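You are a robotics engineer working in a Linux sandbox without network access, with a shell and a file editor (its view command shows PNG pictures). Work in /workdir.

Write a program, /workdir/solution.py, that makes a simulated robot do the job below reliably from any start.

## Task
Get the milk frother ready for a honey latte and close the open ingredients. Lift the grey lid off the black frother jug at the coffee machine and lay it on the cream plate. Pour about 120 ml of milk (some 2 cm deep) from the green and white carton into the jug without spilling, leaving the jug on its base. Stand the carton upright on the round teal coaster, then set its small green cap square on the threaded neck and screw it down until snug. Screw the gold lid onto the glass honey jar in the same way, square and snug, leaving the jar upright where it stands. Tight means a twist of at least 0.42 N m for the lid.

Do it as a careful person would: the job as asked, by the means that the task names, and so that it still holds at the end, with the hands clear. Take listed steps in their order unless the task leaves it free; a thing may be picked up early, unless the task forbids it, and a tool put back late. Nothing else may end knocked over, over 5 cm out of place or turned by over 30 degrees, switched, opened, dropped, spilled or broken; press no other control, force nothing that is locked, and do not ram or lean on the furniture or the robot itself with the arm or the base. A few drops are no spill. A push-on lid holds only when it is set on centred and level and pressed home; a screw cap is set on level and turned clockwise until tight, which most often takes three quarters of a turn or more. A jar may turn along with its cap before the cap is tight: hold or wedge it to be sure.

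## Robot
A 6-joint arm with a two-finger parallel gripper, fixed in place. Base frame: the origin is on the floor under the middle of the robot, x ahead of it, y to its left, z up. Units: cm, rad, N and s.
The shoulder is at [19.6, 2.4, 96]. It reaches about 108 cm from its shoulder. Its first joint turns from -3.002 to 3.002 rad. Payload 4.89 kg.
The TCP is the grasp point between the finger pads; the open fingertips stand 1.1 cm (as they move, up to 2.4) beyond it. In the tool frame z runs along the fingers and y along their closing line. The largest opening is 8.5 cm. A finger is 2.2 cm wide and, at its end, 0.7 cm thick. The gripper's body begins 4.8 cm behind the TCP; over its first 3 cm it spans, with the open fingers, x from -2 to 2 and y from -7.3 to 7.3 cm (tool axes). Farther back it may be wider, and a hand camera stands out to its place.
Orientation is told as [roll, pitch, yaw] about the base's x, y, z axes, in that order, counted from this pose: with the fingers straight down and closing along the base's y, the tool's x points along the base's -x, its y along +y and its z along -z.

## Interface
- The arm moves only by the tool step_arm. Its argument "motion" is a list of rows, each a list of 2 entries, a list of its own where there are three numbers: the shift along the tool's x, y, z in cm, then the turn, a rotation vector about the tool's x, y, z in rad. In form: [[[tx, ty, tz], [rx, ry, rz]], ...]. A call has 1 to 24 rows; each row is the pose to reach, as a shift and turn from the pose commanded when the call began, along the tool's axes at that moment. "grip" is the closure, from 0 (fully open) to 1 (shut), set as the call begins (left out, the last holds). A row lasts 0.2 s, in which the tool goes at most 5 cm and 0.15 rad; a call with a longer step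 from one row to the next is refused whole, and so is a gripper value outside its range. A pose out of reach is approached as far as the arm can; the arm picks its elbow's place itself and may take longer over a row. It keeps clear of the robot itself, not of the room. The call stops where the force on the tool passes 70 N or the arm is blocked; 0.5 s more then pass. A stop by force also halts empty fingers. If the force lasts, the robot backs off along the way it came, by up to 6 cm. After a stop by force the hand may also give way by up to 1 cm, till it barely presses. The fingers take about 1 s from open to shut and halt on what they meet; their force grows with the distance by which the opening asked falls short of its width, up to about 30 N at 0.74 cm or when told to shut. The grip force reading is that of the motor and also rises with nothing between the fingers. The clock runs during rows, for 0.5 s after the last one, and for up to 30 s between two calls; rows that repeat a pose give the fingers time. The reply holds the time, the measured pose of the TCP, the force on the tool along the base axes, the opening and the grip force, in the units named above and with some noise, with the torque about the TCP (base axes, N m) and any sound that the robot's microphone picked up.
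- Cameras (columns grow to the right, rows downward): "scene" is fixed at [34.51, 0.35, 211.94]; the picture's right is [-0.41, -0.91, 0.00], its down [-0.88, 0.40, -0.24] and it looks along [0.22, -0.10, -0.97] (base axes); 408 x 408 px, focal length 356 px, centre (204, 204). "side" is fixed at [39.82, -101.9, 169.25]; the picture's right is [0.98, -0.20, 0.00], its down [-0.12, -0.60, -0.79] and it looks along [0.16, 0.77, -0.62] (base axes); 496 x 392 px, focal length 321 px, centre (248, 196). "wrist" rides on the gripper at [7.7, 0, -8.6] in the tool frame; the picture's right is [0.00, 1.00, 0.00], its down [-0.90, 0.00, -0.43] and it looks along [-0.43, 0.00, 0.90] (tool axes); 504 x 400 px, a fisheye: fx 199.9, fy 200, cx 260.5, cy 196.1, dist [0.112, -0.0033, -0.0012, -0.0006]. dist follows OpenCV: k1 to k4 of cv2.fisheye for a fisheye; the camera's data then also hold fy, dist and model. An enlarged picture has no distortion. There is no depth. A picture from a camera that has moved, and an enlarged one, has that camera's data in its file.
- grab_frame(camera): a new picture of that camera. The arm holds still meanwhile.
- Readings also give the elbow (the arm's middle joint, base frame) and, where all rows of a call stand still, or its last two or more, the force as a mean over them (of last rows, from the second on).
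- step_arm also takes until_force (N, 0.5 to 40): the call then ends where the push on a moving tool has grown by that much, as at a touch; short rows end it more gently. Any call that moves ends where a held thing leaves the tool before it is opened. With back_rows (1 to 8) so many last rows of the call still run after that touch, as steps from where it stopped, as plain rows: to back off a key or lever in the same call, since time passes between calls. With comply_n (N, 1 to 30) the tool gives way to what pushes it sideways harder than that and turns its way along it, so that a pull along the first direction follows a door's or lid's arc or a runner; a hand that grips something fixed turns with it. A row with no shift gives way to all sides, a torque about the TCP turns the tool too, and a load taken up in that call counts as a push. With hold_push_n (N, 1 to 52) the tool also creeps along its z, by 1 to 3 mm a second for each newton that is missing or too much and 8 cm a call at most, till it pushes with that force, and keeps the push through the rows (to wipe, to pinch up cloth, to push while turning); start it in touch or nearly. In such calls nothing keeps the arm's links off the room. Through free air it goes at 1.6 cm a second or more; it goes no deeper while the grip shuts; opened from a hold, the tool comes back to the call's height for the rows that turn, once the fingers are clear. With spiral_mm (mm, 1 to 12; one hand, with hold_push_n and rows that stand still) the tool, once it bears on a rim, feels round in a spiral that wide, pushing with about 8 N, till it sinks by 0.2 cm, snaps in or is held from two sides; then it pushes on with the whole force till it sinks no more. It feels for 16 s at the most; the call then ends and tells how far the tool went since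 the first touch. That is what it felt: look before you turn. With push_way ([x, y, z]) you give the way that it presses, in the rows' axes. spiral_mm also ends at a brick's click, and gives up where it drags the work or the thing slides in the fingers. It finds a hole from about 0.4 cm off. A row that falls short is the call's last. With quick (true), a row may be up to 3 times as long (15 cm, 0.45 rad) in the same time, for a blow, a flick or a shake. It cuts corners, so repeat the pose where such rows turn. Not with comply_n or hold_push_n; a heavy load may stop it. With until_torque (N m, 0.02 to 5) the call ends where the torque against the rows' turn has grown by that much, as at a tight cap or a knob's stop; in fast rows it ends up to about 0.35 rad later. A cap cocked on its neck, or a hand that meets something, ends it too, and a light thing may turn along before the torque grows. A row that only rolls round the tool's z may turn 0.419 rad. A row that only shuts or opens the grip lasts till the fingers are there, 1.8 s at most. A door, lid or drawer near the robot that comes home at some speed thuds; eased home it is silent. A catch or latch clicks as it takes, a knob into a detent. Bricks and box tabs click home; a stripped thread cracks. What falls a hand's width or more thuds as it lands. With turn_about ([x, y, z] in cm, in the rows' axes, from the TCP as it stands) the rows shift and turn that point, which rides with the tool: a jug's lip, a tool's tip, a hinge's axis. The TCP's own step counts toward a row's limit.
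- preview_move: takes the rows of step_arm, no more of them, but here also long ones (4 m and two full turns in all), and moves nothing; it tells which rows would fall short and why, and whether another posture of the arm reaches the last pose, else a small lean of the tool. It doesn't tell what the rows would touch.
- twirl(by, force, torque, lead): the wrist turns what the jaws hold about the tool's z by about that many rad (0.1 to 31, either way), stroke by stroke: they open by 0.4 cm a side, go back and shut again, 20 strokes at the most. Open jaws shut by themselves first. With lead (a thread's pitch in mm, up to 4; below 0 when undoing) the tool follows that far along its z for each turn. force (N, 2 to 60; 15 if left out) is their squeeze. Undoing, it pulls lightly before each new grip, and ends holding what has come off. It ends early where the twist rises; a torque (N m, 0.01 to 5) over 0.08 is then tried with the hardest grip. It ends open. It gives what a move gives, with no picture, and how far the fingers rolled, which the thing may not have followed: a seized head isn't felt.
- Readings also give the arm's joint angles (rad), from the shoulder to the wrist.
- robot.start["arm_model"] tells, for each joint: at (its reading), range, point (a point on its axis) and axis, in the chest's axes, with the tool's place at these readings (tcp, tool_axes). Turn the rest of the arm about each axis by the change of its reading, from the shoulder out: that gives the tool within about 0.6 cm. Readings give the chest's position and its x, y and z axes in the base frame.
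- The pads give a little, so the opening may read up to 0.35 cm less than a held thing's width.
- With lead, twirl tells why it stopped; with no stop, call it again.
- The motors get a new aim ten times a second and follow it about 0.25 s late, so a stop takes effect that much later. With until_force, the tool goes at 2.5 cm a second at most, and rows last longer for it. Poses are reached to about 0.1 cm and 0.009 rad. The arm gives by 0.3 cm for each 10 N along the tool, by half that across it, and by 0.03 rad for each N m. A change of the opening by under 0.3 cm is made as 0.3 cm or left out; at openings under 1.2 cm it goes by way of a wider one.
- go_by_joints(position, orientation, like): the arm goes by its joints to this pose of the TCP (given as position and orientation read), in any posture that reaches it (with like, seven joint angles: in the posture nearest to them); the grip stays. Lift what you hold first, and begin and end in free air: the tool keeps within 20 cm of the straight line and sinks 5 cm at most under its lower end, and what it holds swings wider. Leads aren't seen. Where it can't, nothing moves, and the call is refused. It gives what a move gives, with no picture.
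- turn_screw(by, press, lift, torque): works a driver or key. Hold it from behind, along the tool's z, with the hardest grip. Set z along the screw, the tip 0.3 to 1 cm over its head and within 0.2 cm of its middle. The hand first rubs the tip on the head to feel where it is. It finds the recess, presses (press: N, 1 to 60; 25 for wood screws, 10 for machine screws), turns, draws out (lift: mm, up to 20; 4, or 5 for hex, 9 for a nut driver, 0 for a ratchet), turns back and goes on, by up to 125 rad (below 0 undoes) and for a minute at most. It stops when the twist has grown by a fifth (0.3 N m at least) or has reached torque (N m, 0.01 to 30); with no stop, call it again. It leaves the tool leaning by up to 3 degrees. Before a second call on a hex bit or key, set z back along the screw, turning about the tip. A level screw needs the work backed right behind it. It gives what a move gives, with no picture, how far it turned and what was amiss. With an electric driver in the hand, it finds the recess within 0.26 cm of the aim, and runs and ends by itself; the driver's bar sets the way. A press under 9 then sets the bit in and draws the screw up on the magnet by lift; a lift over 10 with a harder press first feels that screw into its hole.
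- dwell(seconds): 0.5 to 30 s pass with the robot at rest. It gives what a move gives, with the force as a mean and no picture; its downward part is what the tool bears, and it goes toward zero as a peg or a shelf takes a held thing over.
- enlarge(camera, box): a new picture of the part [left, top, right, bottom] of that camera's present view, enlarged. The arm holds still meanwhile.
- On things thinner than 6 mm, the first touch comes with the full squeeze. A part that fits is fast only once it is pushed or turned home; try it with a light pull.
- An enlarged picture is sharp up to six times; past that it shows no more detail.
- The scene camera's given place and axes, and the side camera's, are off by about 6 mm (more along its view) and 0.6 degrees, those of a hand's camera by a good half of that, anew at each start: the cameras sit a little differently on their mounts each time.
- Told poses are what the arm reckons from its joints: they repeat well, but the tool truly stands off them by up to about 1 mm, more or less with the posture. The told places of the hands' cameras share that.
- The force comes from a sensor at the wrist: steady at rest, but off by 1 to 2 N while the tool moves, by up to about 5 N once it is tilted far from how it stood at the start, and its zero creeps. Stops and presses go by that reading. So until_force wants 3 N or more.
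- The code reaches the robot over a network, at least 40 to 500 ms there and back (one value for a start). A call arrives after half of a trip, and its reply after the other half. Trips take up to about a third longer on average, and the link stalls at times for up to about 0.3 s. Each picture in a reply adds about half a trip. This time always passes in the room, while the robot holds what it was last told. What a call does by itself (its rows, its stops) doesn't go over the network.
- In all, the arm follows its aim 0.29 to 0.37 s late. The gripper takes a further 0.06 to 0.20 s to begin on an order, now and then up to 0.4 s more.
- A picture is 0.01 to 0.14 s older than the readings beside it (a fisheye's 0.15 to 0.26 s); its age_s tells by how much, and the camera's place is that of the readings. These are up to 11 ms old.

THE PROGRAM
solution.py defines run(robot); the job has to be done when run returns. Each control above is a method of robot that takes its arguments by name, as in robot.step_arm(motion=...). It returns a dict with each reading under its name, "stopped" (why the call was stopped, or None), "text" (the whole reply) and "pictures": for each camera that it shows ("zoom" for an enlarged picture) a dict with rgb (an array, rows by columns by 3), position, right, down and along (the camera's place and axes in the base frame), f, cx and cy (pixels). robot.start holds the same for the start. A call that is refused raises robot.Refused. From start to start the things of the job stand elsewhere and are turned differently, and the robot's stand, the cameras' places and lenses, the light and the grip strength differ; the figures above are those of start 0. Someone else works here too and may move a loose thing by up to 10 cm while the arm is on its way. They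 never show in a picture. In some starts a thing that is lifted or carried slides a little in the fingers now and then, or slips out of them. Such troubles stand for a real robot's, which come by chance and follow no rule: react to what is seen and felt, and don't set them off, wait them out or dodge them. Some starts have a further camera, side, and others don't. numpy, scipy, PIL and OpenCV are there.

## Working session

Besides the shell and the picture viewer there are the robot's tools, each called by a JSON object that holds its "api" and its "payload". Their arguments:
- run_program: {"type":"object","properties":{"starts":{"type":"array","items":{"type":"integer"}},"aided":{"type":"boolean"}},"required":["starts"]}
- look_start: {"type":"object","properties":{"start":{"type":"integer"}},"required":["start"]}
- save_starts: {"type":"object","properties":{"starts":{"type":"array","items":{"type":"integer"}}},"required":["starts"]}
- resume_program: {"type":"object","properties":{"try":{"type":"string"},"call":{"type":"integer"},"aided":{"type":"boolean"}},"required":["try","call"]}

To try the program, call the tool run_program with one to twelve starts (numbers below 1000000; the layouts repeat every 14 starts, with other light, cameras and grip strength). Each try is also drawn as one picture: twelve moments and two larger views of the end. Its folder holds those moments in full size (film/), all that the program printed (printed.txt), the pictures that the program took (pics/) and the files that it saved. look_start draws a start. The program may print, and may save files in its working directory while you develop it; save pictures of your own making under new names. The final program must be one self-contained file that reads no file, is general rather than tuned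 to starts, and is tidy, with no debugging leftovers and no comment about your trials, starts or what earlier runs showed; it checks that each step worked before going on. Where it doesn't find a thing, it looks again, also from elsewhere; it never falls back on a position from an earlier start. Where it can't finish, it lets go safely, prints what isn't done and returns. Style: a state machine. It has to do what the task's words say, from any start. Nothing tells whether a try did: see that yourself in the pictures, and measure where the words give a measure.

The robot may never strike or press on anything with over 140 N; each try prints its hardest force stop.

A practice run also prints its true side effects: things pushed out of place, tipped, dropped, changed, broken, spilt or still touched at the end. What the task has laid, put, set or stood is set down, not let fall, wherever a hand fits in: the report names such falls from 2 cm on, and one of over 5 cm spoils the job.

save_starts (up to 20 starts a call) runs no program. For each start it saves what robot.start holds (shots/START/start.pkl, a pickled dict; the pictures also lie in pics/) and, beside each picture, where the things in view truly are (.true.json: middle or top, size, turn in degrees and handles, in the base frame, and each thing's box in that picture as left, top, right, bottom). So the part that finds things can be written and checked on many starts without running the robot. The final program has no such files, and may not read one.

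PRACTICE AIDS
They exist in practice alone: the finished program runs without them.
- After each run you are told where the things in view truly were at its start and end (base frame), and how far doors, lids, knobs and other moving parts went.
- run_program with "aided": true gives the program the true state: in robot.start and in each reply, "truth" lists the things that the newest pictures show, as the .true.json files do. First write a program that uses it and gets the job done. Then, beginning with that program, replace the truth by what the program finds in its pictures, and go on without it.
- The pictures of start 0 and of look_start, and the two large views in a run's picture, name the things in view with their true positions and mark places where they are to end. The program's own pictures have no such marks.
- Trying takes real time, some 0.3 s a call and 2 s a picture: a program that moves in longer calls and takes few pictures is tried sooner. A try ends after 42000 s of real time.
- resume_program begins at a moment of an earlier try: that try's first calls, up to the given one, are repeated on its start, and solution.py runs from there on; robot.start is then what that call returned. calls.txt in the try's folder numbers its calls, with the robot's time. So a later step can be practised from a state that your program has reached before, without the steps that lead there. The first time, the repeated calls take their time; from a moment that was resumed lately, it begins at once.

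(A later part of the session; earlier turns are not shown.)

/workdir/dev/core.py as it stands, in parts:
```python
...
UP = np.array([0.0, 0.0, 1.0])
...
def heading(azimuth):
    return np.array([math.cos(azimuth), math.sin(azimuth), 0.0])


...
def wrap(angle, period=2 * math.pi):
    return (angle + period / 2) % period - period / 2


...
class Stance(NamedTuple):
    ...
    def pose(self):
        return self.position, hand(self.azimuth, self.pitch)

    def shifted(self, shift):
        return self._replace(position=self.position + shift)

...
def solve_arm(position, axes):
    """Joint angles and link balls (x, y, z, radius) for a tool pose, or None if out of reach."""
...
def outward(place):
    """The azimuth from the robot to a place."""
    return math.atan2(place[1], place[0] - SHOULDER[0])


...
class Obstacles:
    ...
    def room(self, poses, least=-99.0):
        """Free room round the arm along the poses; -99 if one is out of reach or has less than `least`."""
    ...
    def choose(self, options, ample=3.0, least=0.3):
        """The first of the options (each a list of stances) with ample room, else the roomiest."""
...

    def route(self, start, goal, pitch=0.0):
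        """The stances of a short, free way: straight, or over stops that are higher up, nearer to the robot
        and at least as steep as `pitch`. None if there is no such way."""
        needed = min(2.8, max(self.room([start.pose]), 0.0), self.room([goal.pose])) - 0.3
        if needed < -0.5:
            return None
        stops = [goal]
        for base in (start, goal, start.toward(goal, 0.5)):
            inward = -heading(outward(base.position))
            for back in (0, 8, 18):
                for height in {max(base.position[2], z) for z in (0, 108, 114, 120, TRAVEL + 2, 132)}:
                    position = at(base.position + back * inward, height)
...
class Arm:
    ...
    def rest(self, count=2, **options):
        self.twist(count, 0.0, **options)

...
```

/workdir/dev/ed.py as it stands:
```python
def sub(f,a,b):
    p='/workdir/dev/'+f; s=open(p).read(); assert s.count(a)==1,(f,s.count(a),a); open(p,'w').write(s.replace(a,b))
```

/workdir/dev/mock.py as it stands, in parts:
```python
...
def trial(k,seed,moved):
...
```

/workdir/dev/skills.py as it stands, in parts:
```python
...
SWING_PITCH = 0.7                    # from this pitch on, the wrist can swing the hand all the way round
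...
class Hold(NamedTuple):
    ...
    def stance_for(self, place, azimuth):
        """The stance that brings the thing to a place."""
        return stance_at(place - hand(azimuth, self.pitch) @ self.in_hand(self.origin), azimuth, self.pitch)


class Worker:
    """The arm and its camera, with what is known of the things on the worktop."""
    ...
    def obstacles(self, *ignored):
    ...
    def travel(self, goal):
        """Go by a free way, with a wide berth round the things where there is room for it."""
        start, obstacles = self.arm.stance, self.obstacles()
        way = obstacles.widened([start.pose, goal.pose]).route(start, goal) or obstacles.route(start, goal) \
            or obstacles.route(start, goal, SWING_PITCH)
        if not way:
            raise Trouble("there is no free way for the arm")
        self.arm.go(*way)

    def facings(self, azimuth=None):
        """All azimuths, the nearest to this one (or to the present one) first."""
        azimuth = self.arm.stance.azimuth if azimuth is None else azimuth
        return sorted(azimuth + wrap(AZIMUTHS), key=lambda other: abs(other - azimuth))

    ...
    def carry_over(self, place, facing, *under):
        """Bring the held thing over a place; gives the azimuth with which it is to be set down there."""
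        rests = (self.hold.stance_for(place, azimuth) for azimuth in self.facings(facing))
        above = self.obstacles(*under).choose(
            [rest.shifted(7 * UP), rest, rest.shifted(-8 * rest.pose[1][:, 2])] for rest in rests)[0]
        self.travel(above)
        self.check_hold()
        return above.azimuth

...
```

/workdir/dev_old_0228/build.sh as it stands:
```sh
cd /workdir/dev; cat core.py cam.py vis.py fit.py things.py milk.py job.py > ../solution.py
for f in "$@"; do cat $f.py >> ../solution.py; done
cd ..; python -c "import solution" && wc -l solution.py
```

```bash
cd /workdir && cat dev/cam.py dev/vis.py dev/fit.py dev/things.py dev/milk.py
```

```text
# ---------------------------------------------------------------- pictures

class View:
    """A picture with its camera, whose told place is corrected by `shift`; `part` is the box of an enlarged one."""

    def __init__(self, picture, shift=0.0, part=None):
        self.picture, self.shift, self.part = picture, shift, part
        self.rgb = np.asarray(picture["rgb"], np.float32) / 255
        self.axes = np.array([picture["right"], picture["down"], picture["along"]], float).T
        self.position = np.array(picture["position"], float) + shift
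        self.focal = np.array([picture["f"], picture.get("fy", picture["f"])])
        self.centre = np.array([picture["cx"], picture["cy"]])
        self.bend = picture["dist"] if picture.get("model") == "fisheye" else None

    def pixels(self, points):
        local = (np.asarray(points, float) - self.position) @ self.axes
        if self.bend is None:
            return self.centre + self.focal * local[..., :2] / np.maximum(local[..., 2:], 1e-3)
        off = np.linalg.norm(local[..., :2], axis=-1, keepdims=True) + 1e-9
        angle = np.arctan2(off, local[..., 2:])
        bent = angle * (1 + sum(k * np.minimum(angle, 1.5) ** (2 * n + 2) for n, k in enumerate(self.bend)))
        return self.centre + self.focal * bent * local[..., :2] / off

    def sample(self, points):
        """Colours (0 to 1) seen at a 2-D array of points, and where the picture shows them."""
        where = (self.pixels(points) - 0.5).astype(np.float32)
        u, v = where[..., 0], where[..., 1]
        height, width = self.rgb.shape[:2]
        shown = (u > 1) & (u < width - 2) & (v > 1) & (v < height - 2)
        if self.bend is not None:
            shown &= np.hypot(u - self.centre[0], v - self.centre[1]) < 0.48 * width
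        return cv2.remap(self.rgb, u, v, cv2.INTER_LINEAR, borderMode=cv2.BORDER_REPLICATE), shown

    def box(self, middle, radius):
        """The square of the picture that holds a ball."""
        seen = self.pixels(middle + radius * np.vstack([np.eye(3), -np.eye(3)]))
        height, width = self.rgb.shape[:2]
        half = np.clip(np.ptp(seen, axis=0).max() / 2, 20, height / 2)
        u, v = np.clip(self.pixels(middle), half, [width - half, height - half])
        return [int(u - half), int(v - half), int(u + half), int(v + half)]


def greenness(rgb):
    return (rgb[..., 1] - np.maximum(rgb[..., 0], rgb[..., 2])) / (rgb[..., 1] + 0.08)


def tealness(rgb):
    return (np.minimum(rgb[..., 1], rgb[..., 2]) - rgb[..., 0]) / (rgb.max(axis=-1) + 0.08)


def goldness(rgb):
    red, green, blue = np.moveaxis(rgb, -1, 0)
    return (green - blue - 1.5 * np.maximum(abs(red - 1.12 * green) - 0.12 * green, 0)) / (red + 0.08)


def redness(rgb):
    return (rgb[..., 0] - rgb[..., 1:].max(axis=-1)) / (rgb[..., 0] + 0.08)


def whiteness(rgb):
    return rgb.min(axis=-1)


def lightness(rgb):
    return 0.5 * np.log(rgb.mean(axis=-1) + 0.05)


def yellowness(rgb):
    return rgb[..., :2].min(axis=-1)


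def vivid_green(rgb):
    return 2 * (rgb[..., 1] - np.maximum(rgb[..., 0], rgb[..., 2]))


def mint(rgb):
    return tealness(rgb) + lightness(rgb)


def lack_of(cue):
    return lambda rgb: -cue(rgb)


def ramp(value, low, high):
    return np.clip((value - low) / (high - low), 0, 1)


class Plan:
    """A level patch of the room, as a grid on which pictures are laid."""

    def __init__(self, bounds, height, cell):
        self.cell = cell
        x, y = np.meshgrid(np.arange(bounds[0], bounds[1], cell), np.arange(bounds[2], bounds[3], cell),
                           indexing="ij")
        self.points = np.dstack([x, y, np.full(x.shape, height)])

    def offsets(self, reach):
        span = np.arange(-math.ceil(reach / self.cell), math.ceil(reach / self.cell) + 1) * self.cell
        return np.meshgrid(span, span, indexing="ij")

    def ring_mean(self, values, inner, outer):
        radius = np.hypot(*self.offsets(outer))
        ring = ((radius >= inner) & (radius <= outer)).astype(np.float32)
        return cv2.filter2D(values.astype(np.float32), -1, ring / ring.sum(), borderType=cv2.BORDER_REPLICATE)

    def circle_score(self, values, radius, faint):
        """How well the edges run along a circle of this radius round each cell (0 to 1)."""
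        smooth = ndimage.gaussian_filter(values, 0.8)
        edge = np.gradient(smooth, axis=0) + 1j * np.gradient(smooth, axis=1)
        way = edge ** 2 / (abs(edge) ** 2 + faint ** 2)
        x, y = self.offsets(radius + 3 * self.cell)
        ring = np.exp(-((np.hypot(x, y) - radius) / self.cell) ** 2)
        wanted = np.exp(2j * np.arctan2(y, x)) * ring / ring.sum()
        return sum(cv2.filter2D(part(way).astype(np.float32), -1, part(wanted).astype(np.float32),
                                borderType=cv2.BORDER_CONSTANT) for part in (np.real, np.imag))

    def peaks(self, score, least, count=3):
        """The best separate places of a score, as (point, score)."""
        found = []
        score = score.copy()
        while len(found) < count and score.max() > least:
            cell = np.unravel_index(score.argmax(), score.shape)
            found.append((self.points[cell].copy(), float(score[cell])))
            score[np.linalg.norm(self.points - self.points[cell], axis=2) < 4] = -1
        return found


def disc_score(cue, low, high, radius):
    """Score of a plain disc that stands out from what lies round it."""
    def score(plan, rgb):
        like = ramp(cue(rgb), low, high)
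        return plan.ring_mean(like, 0, 0.9 * radius) - plan.ring_mean(like, 1.1 * radius + 0.5, 1.3 * radius + 1.5)
    return score


def plate_score(plan, rgb):
    white = whiteness(rgb)
    like = ramp(white / max(np.percentile(white, 98), 0.6), 0.7, 0.9)
    contrast = plan.ring_mean(like, 6.5, 9.0) - plan.ring_mean(like, 10.0, 11.5)
    return 0.5 * contrast + 0.7 * plan.circle_score(lightness(rgb), 9.4, 0.02)


def carton_score(plan, rgb):
    green = ramp(greenness(rgb), 0.05, 0.2)
    return np.minimum(plan.ring_mean(green, 2.2, 3.2), 1 - plan.ring_mean(green, 0, 1.5)) \
        - 0.7 * plan.ring_mean(green, 5.2, 6.2)


def jar_score(plan, rgb):
    honey = plan.ring_mean(ramp(redness(rgb), 0.1, 0.35), 0, 2.2)
    collar = yellowness(rgb)
    ring = ramp(plan.ring_mean(collar, 2.45, 2.95) - plan.ring_mean(collar, 1.5, 2.2), 0, 0.3)
    return np.sqrt(np.maximum(honey, 0) * ring)


def jug_score(plan, rgb):
    light = lightness(rgb)
    dark = 1 - ramp(plan.ring_mean(rgb.max(axis=-1), 0, 4.0), 0.6, 0.85)
    contrast = plan.ring_mean(light, 3.0, 4.2) - plan.ring_mean(light, 4.9, 5.6)
    return plan.circle_score(light, 4.55, 0.012) * dark + 0.6 * np.clip(contrast, -0.25, 0.15)


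class Edge(NamedTuple):
    """A level circle round a thing's axis, across which `cue` falls on the way out."""
    radius: float
    height: float                    # above the thing's reference height
    cue: Callable
    near: float = 0.0                # the arc that shows, in rad from the side next to the camera
    far: float = math.pi
    either: bool = False             # the cue may as well rise


class Fit(NamedTuple):
    centre: np.ndarray
    support: float                   # share of the outline that was seen
    growth: float                    # by what part it looks too large


def edge_strength(view, centre, edge, offsets):
    """Spokes of an edge's arc, and how sharply the cue falls at each offset along each spoke."""
    angles = np.linspace(-math.pi, math.pi, 72, endpoint=False) + math.pi / 72
    angles = angles[(abs(angles) >= edge.near) & (abs(angles) <= edge.far)]
    angles += math.atan2(*(view.position - centre)[1::-1])
    spokes = np.array([heading(angle) for angle in angles])
    rgb, shown = view.sample(centre + edge.height * UP + spokes[:, None] * (edge.radius + offsets)[:, None])
    fall = -ndimage.gaussian_filter1d(edge.cue(rgb), 2.0, axis=1, order=1) * shown
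    return spokes, abs(fall) if edge.either else fall


def fit_outline(view, guess, edges, reach):
    """Finds a round thing within `reach` of the guess."""
    centre = np.array(guess, float)
    size = max(edge.radius for edge in edges)
    pixel = np.linalg.norm(view.position - centre) / view.focal[0]
    cell = max(size / 100, pixel / 2)

    span = np.arange(-reach, reach + cell, 2 * cell)
    shifts = np.dstack(np.meshgrid(span, span)).reshape(-1, 2)
    votes = np.zeros(len(shifts))
    for edge in edges:
        offsets = np.arange(-1.5 * reach, 1.5 * reach + cell, cell)
        spokes, strength = edge_strength(view, centre, edge, offsets)
        strength = ndimage.maximum_filter1d(strength / (abs(strength) + 0.02), 5, axis=1)
        along = shifts @ spokes[:, :2].T
        out = along + np.sqrt(np.maximum(edge.radius ** 2 - (shifts ** 2).sum(axis=1)[:, None] + along ** 2, 0))
        index = np.clip(np.rint((out - edge.radius - offsets[0]) / cell).astype(int), 0, len(offsets) - 1)
        votes += strength[np.arange(len(spokes)), index].sum(axis=1)
    centre[:2] += shifts[votes.argmax()]

    offsets = np.arange(-12, 13) * cell
    for _ in range(3):
        found = [edge_strength(view, centre, edge, offsets) for edge in edges]
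        radii = np.hstack([np.full(len(part[0]), edge.radius) for part, edge in zip(found, edges)])
        spokes, strength = np.vstack([part[0] for part in found]), np.vstack([part[1] for part in found])
        strength = np.maximum(strength, 0) * np.exp(-(offsets / (8 * cell)) ** 2)
        crest = np.maximum(strength - 0.7 * strength.max(axis=1, keepdims=True), 0) + 1e-12
        out = crest @ offsets / crest.sum(axis=1)
        clear = strength.max(axis=1) > 0.008
        model = np.c_[spokes[:, :2], radii / size]
        miss = out
        for _ in range(6):
            weight = clear / (1 + (miss / (1.5 * cell)) ** 2)
            weighted = model.T * weight
            fit = np.linalg.solve(weighted @ model + np.diag([0.1, 0.1, 1]), weighted @ out)
            miss = out - model @ fit
        centre[:2] += fit[:2]
    support = np.mean(clear & (abs(miss) < 2 * cell) & (abs(fit[2]) < 6 * cell))
    return Fit(centre, float(support), fit[2] / size)


def fit_height(view, guess, edge):
    """How far over the guess a round thing stands."""
    heights = np.arange(-1.5, 1.5, 0.02)
    offsets = np.arange(-8, 9) * edge.radius / 100
    strength = np.array([edge_strength(view, guess + height * UP, edge, offsets)[1][:, 6:11].mean(axis=1)
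                         for height in heights])
    return heights[ndimage.gaussian_filter1d((strength / (abs(strength) + 0.02)).mean(axis=1), 2).argmax()]


def square_yaw(view, centre, half):
    """Turn of the green, level square round `centre`, within a quarter turn."""
    yaws = np.arange(0, math.pi / 2, 0.01)
    along = np.linspace(-0.8 * half, 0.8 * half, 15)[:, None]
    score = np.zeros(len(yaws))
    for side in range(4):
        out = np.array([heading(yaw + side * math.pi / 2) for yaw in yaws])[:, None]
        for beyond in (-0.3, -0.15, 0.15, 0.3):
            rgb, _ = view.sample(centre + (half + beyond) * out + along * np.cross(UP, out))
            score -= np.sign(beyond) * ramp(greenness(rgb), 0, 0.3).mean(axis=1)
    return yaws[ndimage.gaussian_filter1d(score, 3, mode="wrap").argmax()]


def face_contrast(view, foot, azimuth, half):
    """How clearly both upright edges of a box show where they should, on the face that looks against `azimuth`."""
    beyond = np.arange(-1.2, 1.21, 0.08)
    middle = foot - half * heading(azimuth) + np.arange(1.0, 20.0, 0.25)[:, None, None] * UP
    contrasts = []
    for side in (-math.pi / 2, math.pi / 2):
        rgb, _ = view.sample(middle + (half + beyond[:, None]) * heading(azimuth + side))
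        change = np.linalg.norm(ndimage.gaussian_filter1d(np.log(rgb + 0.05), 1.0, axis=1, order=1), axis=2)
        profile = np.percentile(change, 25, axis=0)
        contrasts.append(profile[abs(beyond) < 0.4].max() / (np.median(profile) + 0.01))
    return min(contrasts)


def markings(view, points):
    """The fine pattern that a picture shows on a grid of points."""
    rgb, shown = view.sample(points)
    light = lightness(rgb)
    return (cv2.GaussianBlur(light, (0, 0), 2.0) - cv2.GaussianBlur(light, (0, 0), 8.0)) * shown


# ---------------------------------------------------------------- the things

class Kind(NamedTuple):
    """How a thing looks. Its place is the point of its axis at the height of its main outline."""
    depth: float                     # of its underside below that point
    rise: float                      # of its top over that point
    radius: float                    # of the upright cylinder that holds the thing
    edges: list
    score: Callable = None           # finds it in a picture laid on a Plan
    cell: float = 0.25
    sunk: float = 0.0                # how far that Plan lies under the point
    floor: float = COUNTER           # height of what it stands on at first

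    def balls(self, place):
        """Centres and radius of balls that fill the thing."""
        size = self.radius / 2
        lowest = size - self.depth
        heights = np.linspace(lowest, max(lowest, self.rise - size), math.ceil((self.depth + self.rise) / self.radius))
        return np.array([place + 1.1 * size * heading(k * math.pi / 3) + height * UP
                         for height in heights for k in range(6)]), size


KINDS = {
    "carton": Kind(23.3, 0.4, 4.9, [Edge(1.6, -1.03, whiteness, 0, 2.2), Edge(1.06, 0, whiteness, 2.75),
                                    Edge(0.935, 0, lack_of(whiteness), 0, 0.9)], carton_score, 0.3, 1.4),
    "jar": Kind(8.4, 1.8, 3.6, [Edge(2.99, 0, yellowness), Edge(2.68, 0, lack_of(yellowness), 1.2)],
                jar_score, 0.25, -0.3),
    "gold lid": Kind(1.5, 0.0, 3.1, [Edge(2.98, 0, yellowness)], disc_score(goldness, 0.15, 0.3, 3.05), 0.3),
    "cap": Kind(1.0, 0.1, 1.4, [Edge(1.29, 0, vivid_green, 1.7), Edge(1.35, -0.95, vivid_green, 0, 1.3)],
                disc_score(greenness, 0.08, 0.22, 1.35), 0.25, 0.1),
    "plate": Kind(1.9, 0.4, 9.5, [Edge(9.45, 0, whiteness)], plate_score, 0.5),
    "coaster": Kind(0.8, 0.0, 5.0, [Edge(4.97, 0, mint)], disc_score(tealness, 0.1, 0.3, 5.0), 0.4),
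    "jug lid": Kind(0.8, 2.9, 4.6, [Edge(4.58, 0, lightness, either=True), Edge(1.22, 2.65, lack_of(lightness), 0.9)],
                    jug_score, floor=COUNTER + 24.7),
    "jug": Kind(25.3, 0.0, 5.3, [Edge(4.45, 0, lightness, 0, 2.6), Edge(4.2, 0, lack_of(lightness), 1.0)]),
}
SURE = 0.65                          # share of an outline that has to show for a thing to count as seen


def candidates(name, views, bounds, level):
    """Likely places of a thing, as (point, score): what the two best of the views agree on."""
    kind = KINDS[name]
    plan = Plan(bounds, level - kind.sunk, kind.cell)
    scores = []
    for view in views:
        rgb, shown = view.sample(plan.points)
        rgb[~shown] = 0.25
        scores.append(kind.score(plan, rgb) * shown)
    return [(at(point, level), score) for point, score in plan.peaks(np.sort(scores, axis=0)[-2:].mean(axis=0), 0.25)]


def around(place, reach):
    return place[0] - reach, place[0] + reach, place[1] - reach, place[1] + reach


class Eyes:
    """The wrist camera."""

    def __init__(self, arm):
        self.arm = arm
        self.mount = np.zeros(3)     # how far it truly sits from its told place, in the tool's axes
        self.lens = View(arm.robot.start["pictures"]["wrist"])
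        self.lens_pose = arm.position, arm.axes

    def view(self, part=None):
        """A new picture, or an enlarged one of a part of it."""
        if part:
            picture = self.arm.robot.enlarge(camera="wrist", box=part)["pictures"]["zoom"]
        else:
            picture = self.arm.robot.grab_frame(camera="wrist")["pictures"]["wrist"]
        return View(picture, self.arm.axes @ self.mount, part)

    def zoom(self, middle, radius):
        position, axes = self.lens_pose
        in_hand = self.arm.axes.T @ (middle - self.arm.position) - self.mount
        return self.view(self.lens.box(position + axes @ in_hand, radius))

    def repeat(self, view):
        """The same picture anew, as if the hand had not moved: what it holds fast shows in the same place."""
        return View(dict(view.picture, rgb=self.view(view.part).picture["rgb"]), view.shift, view.part)

    def measure(self, guess, edges, reach=1.2):
        size = max(edge.radius for edge in edges)
        return fit_outline(self.zoom(guess, 1.1 * size + reach), guess, edges, reach)

    def calibrate(self, shots, guess, edges):
        """Sets the mount so that (picture, tool axes) taken at several turns of the hand agree on one thing."""
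        mount = self.mount.copy()
        for _ in range(3):
            views = [View(picture, axes @ mount) for picture, axes in shots]
            fits = [fit_outline(view, guess, edges, 1.4) for view in views]
            model = np.vstack([np.c_[np.eye(2), -axes[:2, :2]] for _, axes in shots])
            seen = np.hstack([fit.centre[:2] for fit in fits])
            solved = np.linalg.lstsq(model, seen, rcond=None)[0]
            mount += np.r_[solved[2:], np.mean([fit.growth * (view.position[2] - guess[2])
                                                for fit, view in zip(fits, views)])]
            guess = at(solved, guess[2])
        if min(fit.support for fit in fits) < SURE or abs(model @ solved - seen).max() > 0.12:
            raise Trouble("the views from several sides don't agree")
        self.mount = mount
        return guess


# ---------------------------------------------------------------- milk

DOSE, LEAST, MOST = 120.0, 100.0, 145.0    # ml
MILK_WEIGHT = 0.0101                 # N for each ml
JUG_BORE, JUG_DEPTH = 4.17, 11.95
CARTON_HALF, CARTON_BODY, CARTON_HEIGHT, SPOUT_BORE = 3.45, 21.8, 23.3, 0.94
CARTON_TARE = 0.3                    # N
FLOW = 0.012                         # ml/s, times the excess (ml that stand over the lip) to the power of 1.5
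SPARE = 95.0                         # excess that is left at the end, so that the stream never thins to a dribble
HEAD, TAIL = 0.7, 1.3                # s of full flow that tipping forward and tipping back are worth


def retained(tilt):
    """Milk (ml) that stays under the lip of the carton at this tilt."""
    heights = np.linspace(0, CARTON_BODY, 100)
    dry = SPOUT_BORE - (CARTON_HEIGHT - heights) / math.tan(tilt)
    inside = CARTON_HALF - 0.05
    return np.clip(inside - dry, 0, 2 * inside).mean() * CARTON_BODY * 2 * inside


def tilt_for(volume):
    tilts = np.radians(np.arange(45.0, 100.0, 0.25))
    return float(np.interp(-volume, [-retained(tilt) for tilt in tilts], tilts))


def excess_after(excess, seconds):
    return (excess ** -0.5 + FLOW * seconds / 2) ** -2


def time_to_pour(excess, volume):
    return 2 * (max(excess - volume, 30.0) ** -0.5 - excess ** -0.5) / FLOW


def likely_excess(expected, times, weights):
    """The excess at the beginning that best explains how the weight has fallen since."""
    trials = expected + np.arange(-60.0, 61.0)
    miss = np.array(weights) / MILK_WEIGHT - excess_after(trials[:, None], np.array(times))
    return trials[(len(times) * miss.var(axis=1) / 3.0 ** 2 + ((trials - expected) / 20.0) ** 2).argmin()]


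def milk_in_jug(view, rim):
    """Milk (ml) in the jug, from where its surface meets the far wall."""
    depths = np.arange(6.0, JUG_DEPTH + 1.0, 0.03)
    away = math.atan2(*(rim - view.position)[1::-1])
    spokes = np.array([heading(away + angle) for angle in np.linspace(-0.5, 0.5, 41)])
    rgb, _ = view.sample(rim + JUG_BORE * spokes[:, None] - depths[:, None] * UP)
    change = abs(ndimage.gaussian_filter1d(lightness(rgb), 2.5, axis=1, order=1))
    depth = depths[(change / (change + 0.01)).mean(axis=0).argmax()]
    return math.pi * JUG_BORE ** 2 * max(JUG_DEPTH - depth, 0.0)
```

```bash
cd /workdir && cat dev/build.sh dev/debug.py dev/nopour.py dev/dump.py dev/pics.py dev/mock.py dev/ed.py; ls runs | tail -20; nproc
```

```text
cd /workdir/dev; cat core.py cam.py vis.py fit.py things.py milk.py skills.py job.py > ../solution.py
for f in "$@"; do cat $f.py >> ../solution.py; done
cd ..; python -c "import solution" && wc -l solution.py


# ======== dev only
import pickle, traceback, inspect, time
def snapshot(job):
    snap=copy.deepcopy({a:b for a,b in job.__dict__.items() if a not in('arm','eyes','hold') and not callable(b)}); snap['mount']=job.eyes.mount.copy()
    h=job.hold; snap['held']=job.held
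    snap['hold']=h and dict(name=h.name,opening=h.opening,grasp=tuple(h.grasp),origin=h.origin.copy(),drop=h.drop,lean=h.lean,n=h.view.picture.get('n'),shift=h.view.shift,part=h.view.part)
    return snap
class Spy:
    def __init__(s, robot):
        s._r=robot; s.start=robot.start; s.Refused=robot.Refused; s.truth={}; s.rec=[]; s.state='-'; s.n=0; s.job=None; s._t(robot.start)
    def _t(s,d):
        for t in d.get('truth',[]):
            n=t['name']
            if n=='lid': n='gold' if max(t['size'])>4 else 'cap'
            s.truth[n]=t
    def __getattr__(s,name):
        f=getattr(s._r,name)
        def call(**k):
            snap=snapshot(s.job)
            d=f(**k); s.n+=1; s._t(d)
            fr=inspect.currentframe().f_back; by=[]
            while fr and len(by)<6: by.append(fr.f_code.co_name); fr=fr.f_back
            by=by[:1]+[b for b in by[1:] if b not in('zoom','follow','rest')]+['-']*3
            if by[1]=='twist' and by[2] in('grip','weight'): del by[1]
            e=dict(n=s.n,snap=snap,state=s.state,call=name,by=by,args=k,reply={a:b for a,b in d.items() if a not in('truth','pictures')},truth={n:s.truth[n] for n in TN.values() if n in s.truth})
            if name in('grab_frame','enlarge'):
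                pic=list(d['pictures'].values())[0]; pic['n']=s.n
                p=dict(pic); p['rgb']=cv2.imencode('.png',p['rgb'])[1]; e['pic']=p; a=s.job.arm; e['tcp']=a.position; e['axes']=a.axes; e['mount']=s.job.eyes.mount.copy(); e['places']={a:b.copy() for a,b in s.job.places.items()}
            s.rec.append(e); return d
        return call
TN={'carton':'milk carton','jar':'preserve jar','gold lid':'gold','cap':'cap','plate':'side plate','coaster':'coaster','jug lid':'frother lid','jug':'frother jug'}
LOG=[]
def log(*a): LOG.append(' '.join(str(x) for x in a))
def spy_on(job,spy):
    import functools
    def wrapst(n):
        f=getattr(job,n)
        @functools.wraps(f)
        def g():
            spy.state=n; t=time.process_time()
            try: return f()
            except Exception as e:
                log('  !!',n,repr(e),'@',[(x.name,x.lineno) for x in traceback.extract_tb(e.__traceback__)][1:4]); raise
            finally:
                err=' '.join('%s %.2f'%(k,gap(p,spy.truth[TN[k]]['centre'])) for k,p in job.places.items() if TN[k] in spy.truth and k!=job.held and gap(p,spy.truth[TN[k]]['centre'])>0.5)
                log(n,'call',spy.n,'t %.0f'%job.arm.clock,'cpu %.1f'%(time.process_time()-t),err)
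        setattr(job,n,g)
    for n in STATES: wrapst(n)
STATES='find_things calibrate_camera take_jug_lid lay_jug_lid check_jug_lid take_carton pour stand_carton check_carton check_milk take_cap screw_cap take_gold_lid screw_gold_lid tighten_gold_lid recover give_up withdraw'.split()
def run(robot):
    spy=Spy(robot); job=Job(spy); spy.job=job; spy_on(job,spy)
    try: job.run()
    except Exception as e: log(traceback.format_exc()); print('CRASH',repr(e))
    save(job,spy)
def save(job,spy):
    print('S %.0f carton %.0f t %.0f'%(job.strength or 0,job.in_carton or 0,job.arm.clock))
    open('log.txt','w').write('\n'.join(LOG)+'\n'); pickle.dump(dict(rec=spy.rec),open('rec.pkl','wb'))
Job.meter=lambda self,wanted: 0
def tilt_for(volume): return 0.95-volume*1e-4
def milk_in_jug(view,rim): return 120.0
import pickle,sys,numpy as np,glob,re
# dump.py dirglob (state | from to) [truthkey]
key=sys.argv[-1] if len(sys.argv)>3 and not sys.argv[-1].isdigit() else None
J=lambda v,n=2:' '.join(('%.'+str(n)+'f')%x for x in v)
for D in sorted(glob.glob('/workdir/runs/'+sys.argv[1])):
    print(D.split('/')[-1])
    for e in pickle.load(open(D+'/rec.pkl','rb'))['rec']:
        if (sys.argv[2].isdigit() and int(sys.argv[2])<=e['n']<=int(sys.argv[3])) or e['state'] in sys.argv[2].split(','):
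            r=e['reply']
            if 'pic' in e: print(e['n'],'pic',e['by'][1]); continue
            a={k:(round(float(v),2)) for k,v in e['args'].items() if k!='motion'}
            t=e['truth'].get(key) if key else None; h=e['snap'].get('hold')
            st=re.sub(r'stopped in row (\d+): (the )?(\w+ \w+).*',r'STOP\1 \3',r['stopped'] or '')[:40]
            print(e['n'],e['by'][1],len(e['args'].get('motion',[])),*['%s=%s'%(k.split('_')[-1] if k[0]=='u' else k[:4],v) for k,v in a.items()],'t%.1f'%r['clock'],'|',J(r['position']),'q%.2f'%r['joint angles'][6],'F',J(r.get('mean force',r['wrist_force']),1),'T%.2f'%r['torque'][2],'w%.2f g%.0f'%(r['width'],r['grip_force']),'d%.2f'%h['drop'] if h else '',st,r.get('sound',''),'| %s y%d t%d'%(J(t['centre'],1),t['yaw'],t['tilt']) if t else '')
import pickle,sys,cv2,numpy as np
cols,S=int(sys.argv[1]),int(sys.argv[2]); ims=[]
for a in sys.argv[3:]:
    d,ns=a.split(':'); rec=pickle.load(open('/workdir/runs/'+d+'/rec.pkl','rb'))['rec']
    for e in rec:
        if 'pic' in e and (str(e['n']) in ns.split(',') or e['by'][1] in ns.split(',')):
            im=cv2.imdecode(e['pic']['rgb'],1)[:,:,::-1]; k=S/max(im.shape[:2]); im=cv2.resize(im,None,fx=k,fy=k,interpolation=cv2.INTER_AREA)
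            c=np.zeros((S,S,3),np.uint8); c[:im.shape[0],:im.shape[1]]=im[:S,:S]; cv2.putText(c,'%s %d %s'%(d.split('start')[-1],e['n'],e['by'][1]),(2,12),0,.4,(0,0,255)); ims.append(c)
while len(ims)%cols: ims.append(np.zeros_like(ims[0]))
cv2.imwrite('/workdir/dev/m.png',np.vstack([np.hstack(ims[i:i+cols]) for i in range(0,len(ims),cols)]))
# kinematic mock: checks that planning works for all layouts, yaws and displaced things
import sys,time,pickle,io,contextlib; sys.path.insert(0,'/workdir')
import solution as S
from solution import *
L=pickle.load(open('/workdir/dev/layouts.pkl','rb'))
class Refused(Exception): pass
class Robot:
    Refused=Refused
    def __init__(s):
        s.P=np.array([26.05,-36.98,137.78]); s.A=hand(0); s.w=OPEN; s.t=0; s.start=s.reply(None); s.q6=-1.4; s.want=None
    def reply(s,stopped):
        q=solve_arm(s.P,s.A); assert q is not None,('out of reach',s.P); q=q[0]
        return dict(position=s.P.copy(),orientation=Rotation.from_matrix(s.A@hand(0).T).as_euler('xyz'),width=s.w,grip_force=22,clock=s.t,stopped=stopped,wrist_force=[0,0,0],torque=[0,0,0.6],**{'joint angles':np.insert(q,2,0),'mean force':[0,0,0]})
    def step_arm(s,motion,grip=None,**k):
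        assert 1<=len(motion)<=24,len(motion); P,A=s.P,s.A; lp,lA=P,A
        for t,r in motion:
            p,a=P+A@t,A@turn(r)
            assert np.linalg.norm(p-lp)<5 and Rotation.from_matrix(lA.T@a).magnitude()<0.15,('step',np.linalg.norm(p-lp),Rotation.from_matrix(lA.T@a).magnitude()); lp,lA=p,a
            q=solve_arm(p,a); assert q is not None,('reach',p)
            if np.any(q[0]<JOINT_LOW-.04) or np.any(q[0]>JOINT_HIGH+.06): print('   joint limit',np.round(q[0],2),JOB.state)
            if JOB.free and JOB.state not in('pour',):
                r=JOB.obstacles().room([(p,a)]); JOB.least=min(JOB.least,r) if r>-90 else JOB.least
        s.P,s.A=lp,lA; s.t+=0.2*len(motion)+0.8
        if 'hold_push_n' in k: s.P=P
        if grip is not None: s.w=OPEN*(1-grip)
        return s.reply(None)
class FakeEyes:
    def __init__(s,arm): pass
    def view(s,*a): return None
    def zoom(s,*a): return type('V',(),{'picture':None})
    def calibrate(s,shots,neck,e): return neck
S.Eyes=FakeEyes; S.GIVE=0
S.face_contrast=lambda *a: 9; S.milk_in_jug=lambda *a:120.; S.square_yaw=lambda *a: JOB.yaw
S.fit_outline=lambda v,g,*a: Fit(g,1,0)
class M(Job):
    free=False; least=99; state=''
    def travel(s,goal):
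        s.free=True
        try: Job.travel(s,goal)
        finally: s.free=False
    def search(s,name,views): return s.true[name].copy()
    def spot(s,name): return True
    def confirm(s,name): return s.places[name]
    def take_hold(s,name,width): s.arm.robot.w=s.arm.opening=width; s.hold=Hold(name,width,s.arm.stance,s.places[name].copy(),None)
    def holding(s): return True
    def squeeze_carton(s): pass
    def track_carton(s): s.in_carton=s.fill; s.hold=s.hold._replace(drop=s.drop,lean=-0.03*s.drop); return True
    def track_top(s,t): pass
    def meter(s,w): return 3
    def descend(s,st): s.arm.go(st)
    def set_down(s,place,az):
        s.arm.go(s.hold.stance_for(place,az)); s.release(); s.back_off()
    def set_on(s,top,rim,az): s.arm.go(s.hold.stance_for(rim-top.entry*UP,az))
    def turn_down(s,top,push,start,end):
        if start-end<5: s.notes.append('short stroke '+top.name)
        s.arm.go(s.arm.stance._replace(azimuth=max(end,start-4.7))); return True
    def tighten_gold_lid(s):
        feel=s.arm.feel; s.arm.feel=lambda sh,*a:(feel(sh*.6,*a),True)[1]; return Job.tighten_gold_lid(s)
def trial(k,seed,moved):
    global JOB
    rng=np.random.default_rng(seed); l=L[k]; JOB=j=M(Robot()); j.notes=[]
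    j.true={n:at(l[m],KINDS[n].floor+KINDS[n].depth) for n,m in {'carton':'carton','jar':'jar','gold lid':'gold','cap':'cap','plate':'plate','coaster':'coaster','jug lid':'jug'}.items()}
    j.yaw=math.radians(l['yaw'])%(math.pi/2); j.fill=rng.uniform(600,840); j.drop=rng.choice([0,0,1.5,3]); what=''
    if moved:
        for _ in range(99):
            n=rng.choice(LOOSE); p=j.true[n]+rng.uniform(4,10)*heading(rng.uniform(0,6.3))
            if all(gap(p,q)>KINDS[n].radius+KINDS[m].radius+2 for m,q in j.true.items() if m!=n) and p[0]>j.true['jug lid'][0]-38+KINDS[n].radius and p[1]<j.true['jug lid'][1]-8-KINDS[n].radius and p[1]>-68 and p[0]<j.true['jug lid'][0]+30-KINDS[n].radius: j.true[n]=p; what='%s>%.0f,%.0f'%(n,*p[:2]); break
        j.yaw=rng.uniform(0,math.pi/2)
    out=io.StringIO(); t=time.time()
    with contextlib.redirect_stdout(out):
        try: j.run()
        except AssertionError as e: print('ASSERT',e)
    lines=list(dict.fromkeys(out.getvalue().splitlines()))
    if not moved or lines[:-1] or 'Done' not in lines[-1] or j.notes or j.least<0.3: print(k,seed,what,'t %.0f cpu %.1f least %.1f'%(j.arm.clock,time.time()-t,j.least),j.notes,' | '.join(x[:60] for x in lines[:3]),flush=True)
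if __name__=='__main__':
    for seed in range(int(sys.argv[1]),int(sys.argv[2])):
        for k in sorted(L): trial(k,seed*100+k,seed>0)
def sub(f,a,b):
    p='/workdir/dev/'+f; s=open(p).read(); assert s.count(a)==1,(f,s.count(a),a); open(p,'w').write(s.replace(a,b))
013_start3
013_start4
014_start3
015_start28
015_start29
015_start30
015_start31
015_start32
015_start33
015_start34
015_start35
015_start36
015_start37
016_start33
017_start32
018_start0
019_start38
019_start39
019_start40
019_start41
2
```

```bash
cd /workdir/dev && python - <<'E'
from ed import sub
sub('skills.py','''        rests = (self.hold.stance_for(place, azimuth) for azimuth in self.facings(facing))
        above = self.obstacles(*under).choose(
            [rest.shifted(7 * UP), rest, rest.shifted(-8 * rest.pose[1][:, 2])] for rest in rests)[0]
''','''        rests = [self.hold.stance_for(place, azimuth) for azimuth in self.facings(facing)]
        above = self.obstacles(*under).choose([rest.shifted(rise * UP), rest, rest.shifted(-rise * rest.pose[1][:, 2])]
                                              for rise in (7.5, 4.0) for rest in rests)[0]
''')
E
sh build.sh && time python mock.py 0 1 && python - <<'E'
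import sys; sys.path.insert(0,'/workdir/dev')
E
(python mock.py 1 12 > /tmp/m1.txt &  python mock.py 12 23 > /tmp/m2.txt; wait; cat /tmp/m1.txt /tmp/m2.txt)
```

```text
1470 solution.py
0 0  t 254 cpu 1.7 least 1.7 [] Done, with 120 ml in the jug.
1 1  t 251 cpu 1.7 least 1.3 [] Done, with 120 ml in the jug.
2 2  t 250 cpu 1.7 least 1.2 [] Done, with 120 ml in the jug.
3 3  t 252 cpu 1.7 least 1.2 [] Done, with 120 ml in the jug.
4 4  t 248 cpu 1.7 least 1.6 [] Done, with 120 ml in the jug.
5 5  t 254 cpu 1.7 least 1.2 [] Done, with 120 ml in the jug.
6 6  t 252 cpu 1.8 least 1.3 [] Done, with 120 ml in the jug.
7 7  t 249 cpu 1.5 least 1.6 [] Done, with 120 ml in the jug.
8 8  t 258 cpu 1.4 least 1.2 [] Done, with 120 ml in the jug.
9 9  t 248 cpu 1.4 least 1.4 [] Done, with 120 ml in the jug.
10 10  t 254 cpu 1.6 least 1.2 [] Done, with 120 ml in the jug.
11 11  t 252 cpu 1.7 least 1.6 [] Done, with 120 ml in the jug.
12 12  t 251 cpu 1.6 least 1.6 [] Done, with 120 ml in the jug.
13 13  t 259 cpu 1.7 least 1.3 [] Done, with 120 ml in the jug.
5 205 jar>69,10 t 254 cpu 1.7 least 1.3 ['short stroke gold lid'] Done, with 120 ml in the jug.
9 309 jar>68,3 t 247 cpu 1.7 least 1.2 ['short stroke gold lid'] Done, with 120 ml in the jug.
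11 411 cap>50,-35 t 157 cpu 1.2 least 1.2 [] take_cap: there is no room for the hand | Not done: screw the cap onto the carton; screw the gold lid 
8 508 jar>79,3 t 248 cpu 1.7 least 1.2 ['short stroke gold lid'] Done, with 120 ml in the jug.
9 509 jar>66,7 t 250 cpu 1.8 least 1.2 ['short stroke gold lid'] Done, with 120 ml in the jug.
0 600 carton>63,-28 t 79 cpu 2.6 least 2.7 [] take_carton: there is no free way for the arm | Not done: pour 120 ml of milk into the jug; stand the carton
2 702 jar>87,-9 t 249 cpu 1.7 least 1.5 ['short stroke gold lid'] Done, with 120 ml in the jug.
8 908 coaster>52,-67 t 244 cpu 1.9 least 1.2 [] screw_cap: there is no room for the hand | Not done: screw the cap onto the carton; screw the gold lid 
5 1405 jar>67,12 t 254 cpu 1.7 least 1.3 ['short stroke gold lid'] Done, with 120 ml in the jug.
7 1707 plate>94,-38 t 74 cpu 0.7 least 3.6 [] lay_jug_lid: there is no room for the hand | Not done: lay the jug's lid on the plate; pour 120 ml of mil
13 1713 coaster>49,-66 t 267 cpu 2.0 least 1.2 [] screw_cap: there is no room for the hand | Not done: screw the cap onto the carton; screw the gold lid 
11 2011 jar>62,10 t 249 cpu 1.8 least 1.7 ['short stroke gold lid'] Done, with 120 ml in the jug.
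13 2213 plate>80,-49 t 77 cpu 0.8 least 3.6 [] lay_jug_lid: there is no room for the hand | Not done: lay the jug's lid on the plate; pour 120 ml of mil
real	0m23.325s
user	0m23.490s
sys	0m0.036s
```

```bash
cd /workdir/dev && cat > /tmp/d1.py <<'E'
import sys; sys.path.insert(0,'/workdir/dev')
import mock
from mock import *
old=Worker.carry_over
def co(s,place,facing,*under):
    try: return old(s,place,facing,*under)
    except Trouble:
        if not getattr(s,'shown',0):
            s.shown=1
            print({k:np.round(v,1) for k,v in s.places.items()}, s.hold.pitch)
            ob=s.obstacles(*under)
            for az in s.facings(facing):
                r=s.hold.stance_for(place,az); q=solve_arm(*r.pose); q2=solve_arm(*r.shifted(4*UP).pose)
                print('%.2f'%wrap(az),q and np.round(q[0],2),q2 and np.round(q2[0],2),ob.room([r.pose]))
        raise
Worker.carry_over=co
trial(13,2213,True); trial(7,1707,True)
E
python /tmp/d1.py | grep -v "None None"
```

```text
13 2213 plate>80,-49 t 77 cpu 0.8 least 3.6 [] {'carton': array([ 39.3, -31.3, 114.8]), 'jar': array([59.6, | -0.58 [-0.76  0.77  1.18  2.47  1.48 -0.15] [-0.76  0.74  1. | -0.78 [-0.72  0.78  1.16  2.47  1.6   0.05] [-0.72  0.75  1.
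7 1707 plate>94,-38 t 74 cpu 0.7 least 3.6 [] {'carton': array([ 46.3, -10.9, 114.8]), 'jar': array([ 62.9 | -0.41 [-0.57  0.97  0.8   2.29  1.49 -0.14] [-0.57  0.95  0. | -0.60 [-0.54  0.98  0.78  2.29  1.6   0.06] [-0.54  0.96  0.
```

```bash
cd /workdir/dev && sed -i 's/^            print(/            print(file=sys.stderr,*(/; s/s.hold.pitch)$/s.hold.pitch))/; s/^                print(\(.*\))$/                print(\1,file=sys.stderr)/' /tmp/d1.py && python /tmp/d1.py 2>&1 | grep -v "None None" | cut -c1-330
```

```text
{'carton': array([ 39.3, -31.3, 114.8]), 'jar': array([59.6, -7.8, 99.9]), 'gold lid': array([48.,  0., 93.]), 'cap': array([ 50. , -30. ,  92.5]), 'plate': array([ 80.2, -48.7,  93.4]), 'coaster': array([ 43.8, -59.2,  92.3]), 'jug lid': array([ 72. ,  19.2, 117. ]), 'jug': array([ 72. ,  19.2, 116.8])} 1.0471975511965979
-0.58 [-0.76  0.77  1.18  2.47  1.48 -0.15] [-0.76  0.74  1.13  2.39  1.48 -0.15] -2.307987412562018
-0.78 [-0.72  0.78  1.16  2.47  1.6   0.05] [-0.72  0.75  1.12  2.39  1.6   0.05] -2.1407859160378653
-0.38 [-0.79  0.77  1.17  2.43  1.37 -0.36] [-0.79  0.74  1.12  2.35  1.37 -0.36] -2.113589031615079
-0.19 [-0.82  0.78  1.14  2.36  1.27 -0.56] [-0.82  0.75  1.09  2.28  1.27 -0.56] -1.5579464926422752
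-0.97 [-0.69  0.8   1.13  2.43  1.71  0.25] [-0.69  0.77  1.08  2.35  1.71  0.25] -1.3671800936780873
-1.17 [-0.66  0.82  1.07  2.36  1.82  0.45] [-0.66  0.79  1.02  2.28  1.82  0.45] -0.3434022425655954
0.01 [-0.84  0.81  1.08  2.25  1.19 -0.78] [-0.84  0.78  1.03  2.17  1.19 -0.78] -0.5613492988084818
0.20 [-0.86  0.84  1.    2.11  1.12 -1.  ] [-0.86  0.81  0.94  2.02  1.12 -1.  ] 0.10887958706220502
-1.37 [-0.64  0.86  0.99  2.26  1.91  0.66] [-0.64  0.83  0.93  2.17  1.91  0.66] -0.5391618467022088
-1.56 [-0.61  0.91  0.88  2.11  1.99  0.88] [-0.61  0.89  0.82  2.03  1.99  0.88] -0.32766111856304114
0.40 [-0.87  0.89  0.88  1.93  1.07 -1.23] [-0.87  0.87  0.81  1.85  1.07 -1.23] -0.3545842316604846
0.60 [-0.88  0.95  0.73  1.73  1.05 -1.46] [-0.88  0.94  0.64  1.64  1.05 -1.46] -0.7610375870271113
-1.76 [-0.6   0.97  0.74  1.94  2.05  1.1 ] [-0.6   0.96  0.66  1.85  2.05  1.1 ] -0.06856807535642595
-1.95 [-0.59  1.06  0.54  1.72  2.08  1.33] [-0.59  1.06  0.43  1.61  2.08  1.33] -1.4254244686520252
0.79 [-0.88  1.05  0.51  1.5   1.05 -1.69] [-0.88  1.07  0.37  1.38  1.05 -1.69] -3.1086776335338264
-2.15 [-0.59  1.23  0.18  1.41  2.09  1.56] None -99.0
13 2213 plate>80,-49 t 77 cpu 0.9 least 3.6 [] lay_jug_lid: there is no room for the hand | Not done: lay the jug's lid on the plate; pour 120 ml of mil
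{'carton': array([ 46.3, -10.9, 114.8]), 'jar': array([ 62.9, -19.6,  99.9]), 'gold lid': array([53.,  5., 93.]), 'cap': array([ 55. , -25. ,  92.5]), 'plate': array([ 94.3, -37.9,  93.4]), 'coaster': array([ 47.4, -41.3,  92.3]), 'jug lid': array([ 77. ,  24.2, 117. ]), 'jug': array([ 77. ,  24.2, 116.8])} 1.0471975511965974
-0.41 [-0.57  0.97  0.8   2.29  1.49 -0.14] [-0.57  0.95  0.74  2.21  1.49 -0.14] -1.5249306334179353
-0.60 [-0.54  0.98  0.78  2.29  1.6   0.06] [-0.54  0.96  0.72  2.21  1.6   0.06] -1.853659210737053
-0.21 [-0.6   0.98  0.79  2.26  1.38 -0.34] [-0.6   0.96  0.72  2.17  1.38 -0.34] -1.648452400577864
-0.01 [-0.62  1.    0.74  2.18  1.28 -0.54] [-0.62  0.98  0.67  2.09  1.28 -0.54] -2.292477683281928
-0.80 [-0.51  1.01  0.73  2.25  1.71  0.25] [-0.51  0.99  0.66  2.16  1.71  0.25] -2.618152547651152
0.18 [-0.65  1.03  0.66  2.06  1.19 -0.76] [-0.65  1.02  0.58  1.97  1.19 -0.76] -3.575948964491741
-0.99 [-0.48  1.05  0.64  2.16  1.82  0.46] [-0.48  1.04  0.56  2.07  1.82  0.46] -3.823173127576415
0.38 [-0.66  1.09  0.52  1.89  1.12 -0.98] [-0.66  1.1   0.41  1.79  1.12 -0.98] -5.83371996288987
-1.19 [-0.46  1.11  0.5   2.02  1.91  0.66] [-0.46  1.12  0.4   1.92  1.91  0.66] -4.578222600517993
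0.58 [-0.67  1.21  0.25  1.64  1.08 -1.21] None -6.2
-1.39 [-0.44  1.23  0.24  1.8   1.99  0.88] None -4.368968816841572
7 1707 plate>94,-38 t 74 cpu 0.7 least 3.6 [] lay_jug_lid: there is no room for the hand | Not done: lay the jug's lid on the plate; pour 120 ml of mil
```

```bash
cd /workdir/dev && cat > /tmp/d2.py <<'E'
import sys; sys.path.insert(0,'/workdir/dev')
import mock
from mock import *
old=Worker.travel
P=lambda *a: print(*a,file=sys.stderr)
def tr(s,goal):
    try: return old(s,goal)
    except Trouble:
        if not getattr(s,'shown',0):
            s.shown=1
            P({k:np.round(v,1) for k,v in s.places.items()})
            ob=s.obstacles(); st=s.arm.stance
            P(st,ob.room([st.pose]),goal,ob.room([goal.pose]))
            for z in (0,4,8,12,16,20,24):
              for b in (0,8,18):
                q=st.shifted(z*UP-b*heading(outward(st.position))); sol=solve_arm(*q.pose)
                P(z,b,round(ob.room([q.pose]),1),sol and np.round(sol[0],2))
        raise
Worker.travel=tr
trial(0,600,True)
E
python /tmp/d2.py
```

```text
0 600 carton>63,-28 t 79 cpu 2.8 least 2.7 [] take_carton: there is no free way for the arm | Not done: pour 120 ml of milk into the jug; stand the carton{'carton': array([ 62.7, -28. , 114.8]), 'jar': array([ 80. , -14.9,  99.9]), 'gold lid': array([48.,  0., 93.]), 'cap': array([ 50. , -30. ,  92.5]), 'plate': array([ 82.9, -35.3,  93.4]), 'coaster': array([ 44.7, -56.6,  92.3]), 'jug lid': array([ 82.9, -35.3,  92.8]), 'jug': array([ 72. ,  19.2, 116.8])}
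Stance(position=array([ 80.93923679, -39.57146434, 102.82820323]), azimuth=np.float64(1.1404521058685615), pitch=1.0471975511965976) 5.737039488731216 Stance(position=array([ 62.73655895, -28.02209105, 123.8       ]), azimuth=np.float64(1.1404521058685617), pitch=1.5707963267948966) 6.899999999999989
0 0 5.7 [-0.78  1.08  0.25  1.13  1.08 -1.97]
0 8 1.8 [-0.81  0.73  0.89  1.41  1.09 -2.01]
0 18 -2.7 [-0.86  0.46  1.31  1.54  1.1  -2.06]
4 0 -99.0 None
4 8 1.8 [-0.81  0.73  0.79  1.3   1.09 -2.01]
4 18 -2.0 [-0.86  0.45  1.23  1.44  1.1  -2.06]
8 0 -99.0 None
8 8 1.8 [-0.81  0.74  0.66  1.19  1.09 -2.01]
8 18 -2.0 [-0.86  0.44  1.13  1.34  1.1  -2.06]
12 0 -99.0 None
12 8 2.3 [-0.81  0.79  0.48  1.05  1.09 -2.01]
12 18 -1.3 [-0.86  0.45  1.02  1.24  1.1  -2.06]
16 0 -99.0 None
16 8 -99.0 [-0.81  0.92  0.12  0.82  1.09 -2.01]
16 18 2.0 [-0.86  0.47  0.89  1.13  1.1  -2.06]
20 0 -99.0 None
20 8 -99.0 None
20 18 6.0 [-0.86  0.5   0.74  1.    1.1  -2.06]
24 0 -99.0 None
24 8 -99.0 None
24 18 10.0 [-0.86  0.56  0.52  0.85  1.1  -2.06]
```

```bash
cd /workdir/dev && python - <<'E'
from ed import sub
sub('core.py','''    def route(self, start, goal, pitch=0.0):''','''    def route(self, start, goal, pitch=0.0, margin=2.8):''')
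sub('core.py','''needed = min(2.8, max(self.room([start.pose]), 0.0)''','''needed = min(margin, max(self.room([start.pose]), 0.0)''')
sub('skills.py','''            or obstacles.route(start, goal, SWING_PITCH)
''','''            or obstacles.route(start, goal, SWING_PITCH) or obstacles.route(start, goal, SWING_PITCH, 1.0)
''')
E
sh build.sh; python /tmp/d2.py; sh build.sh debug nopour
```

```text
1470 solution.py
1532 solution.py
```

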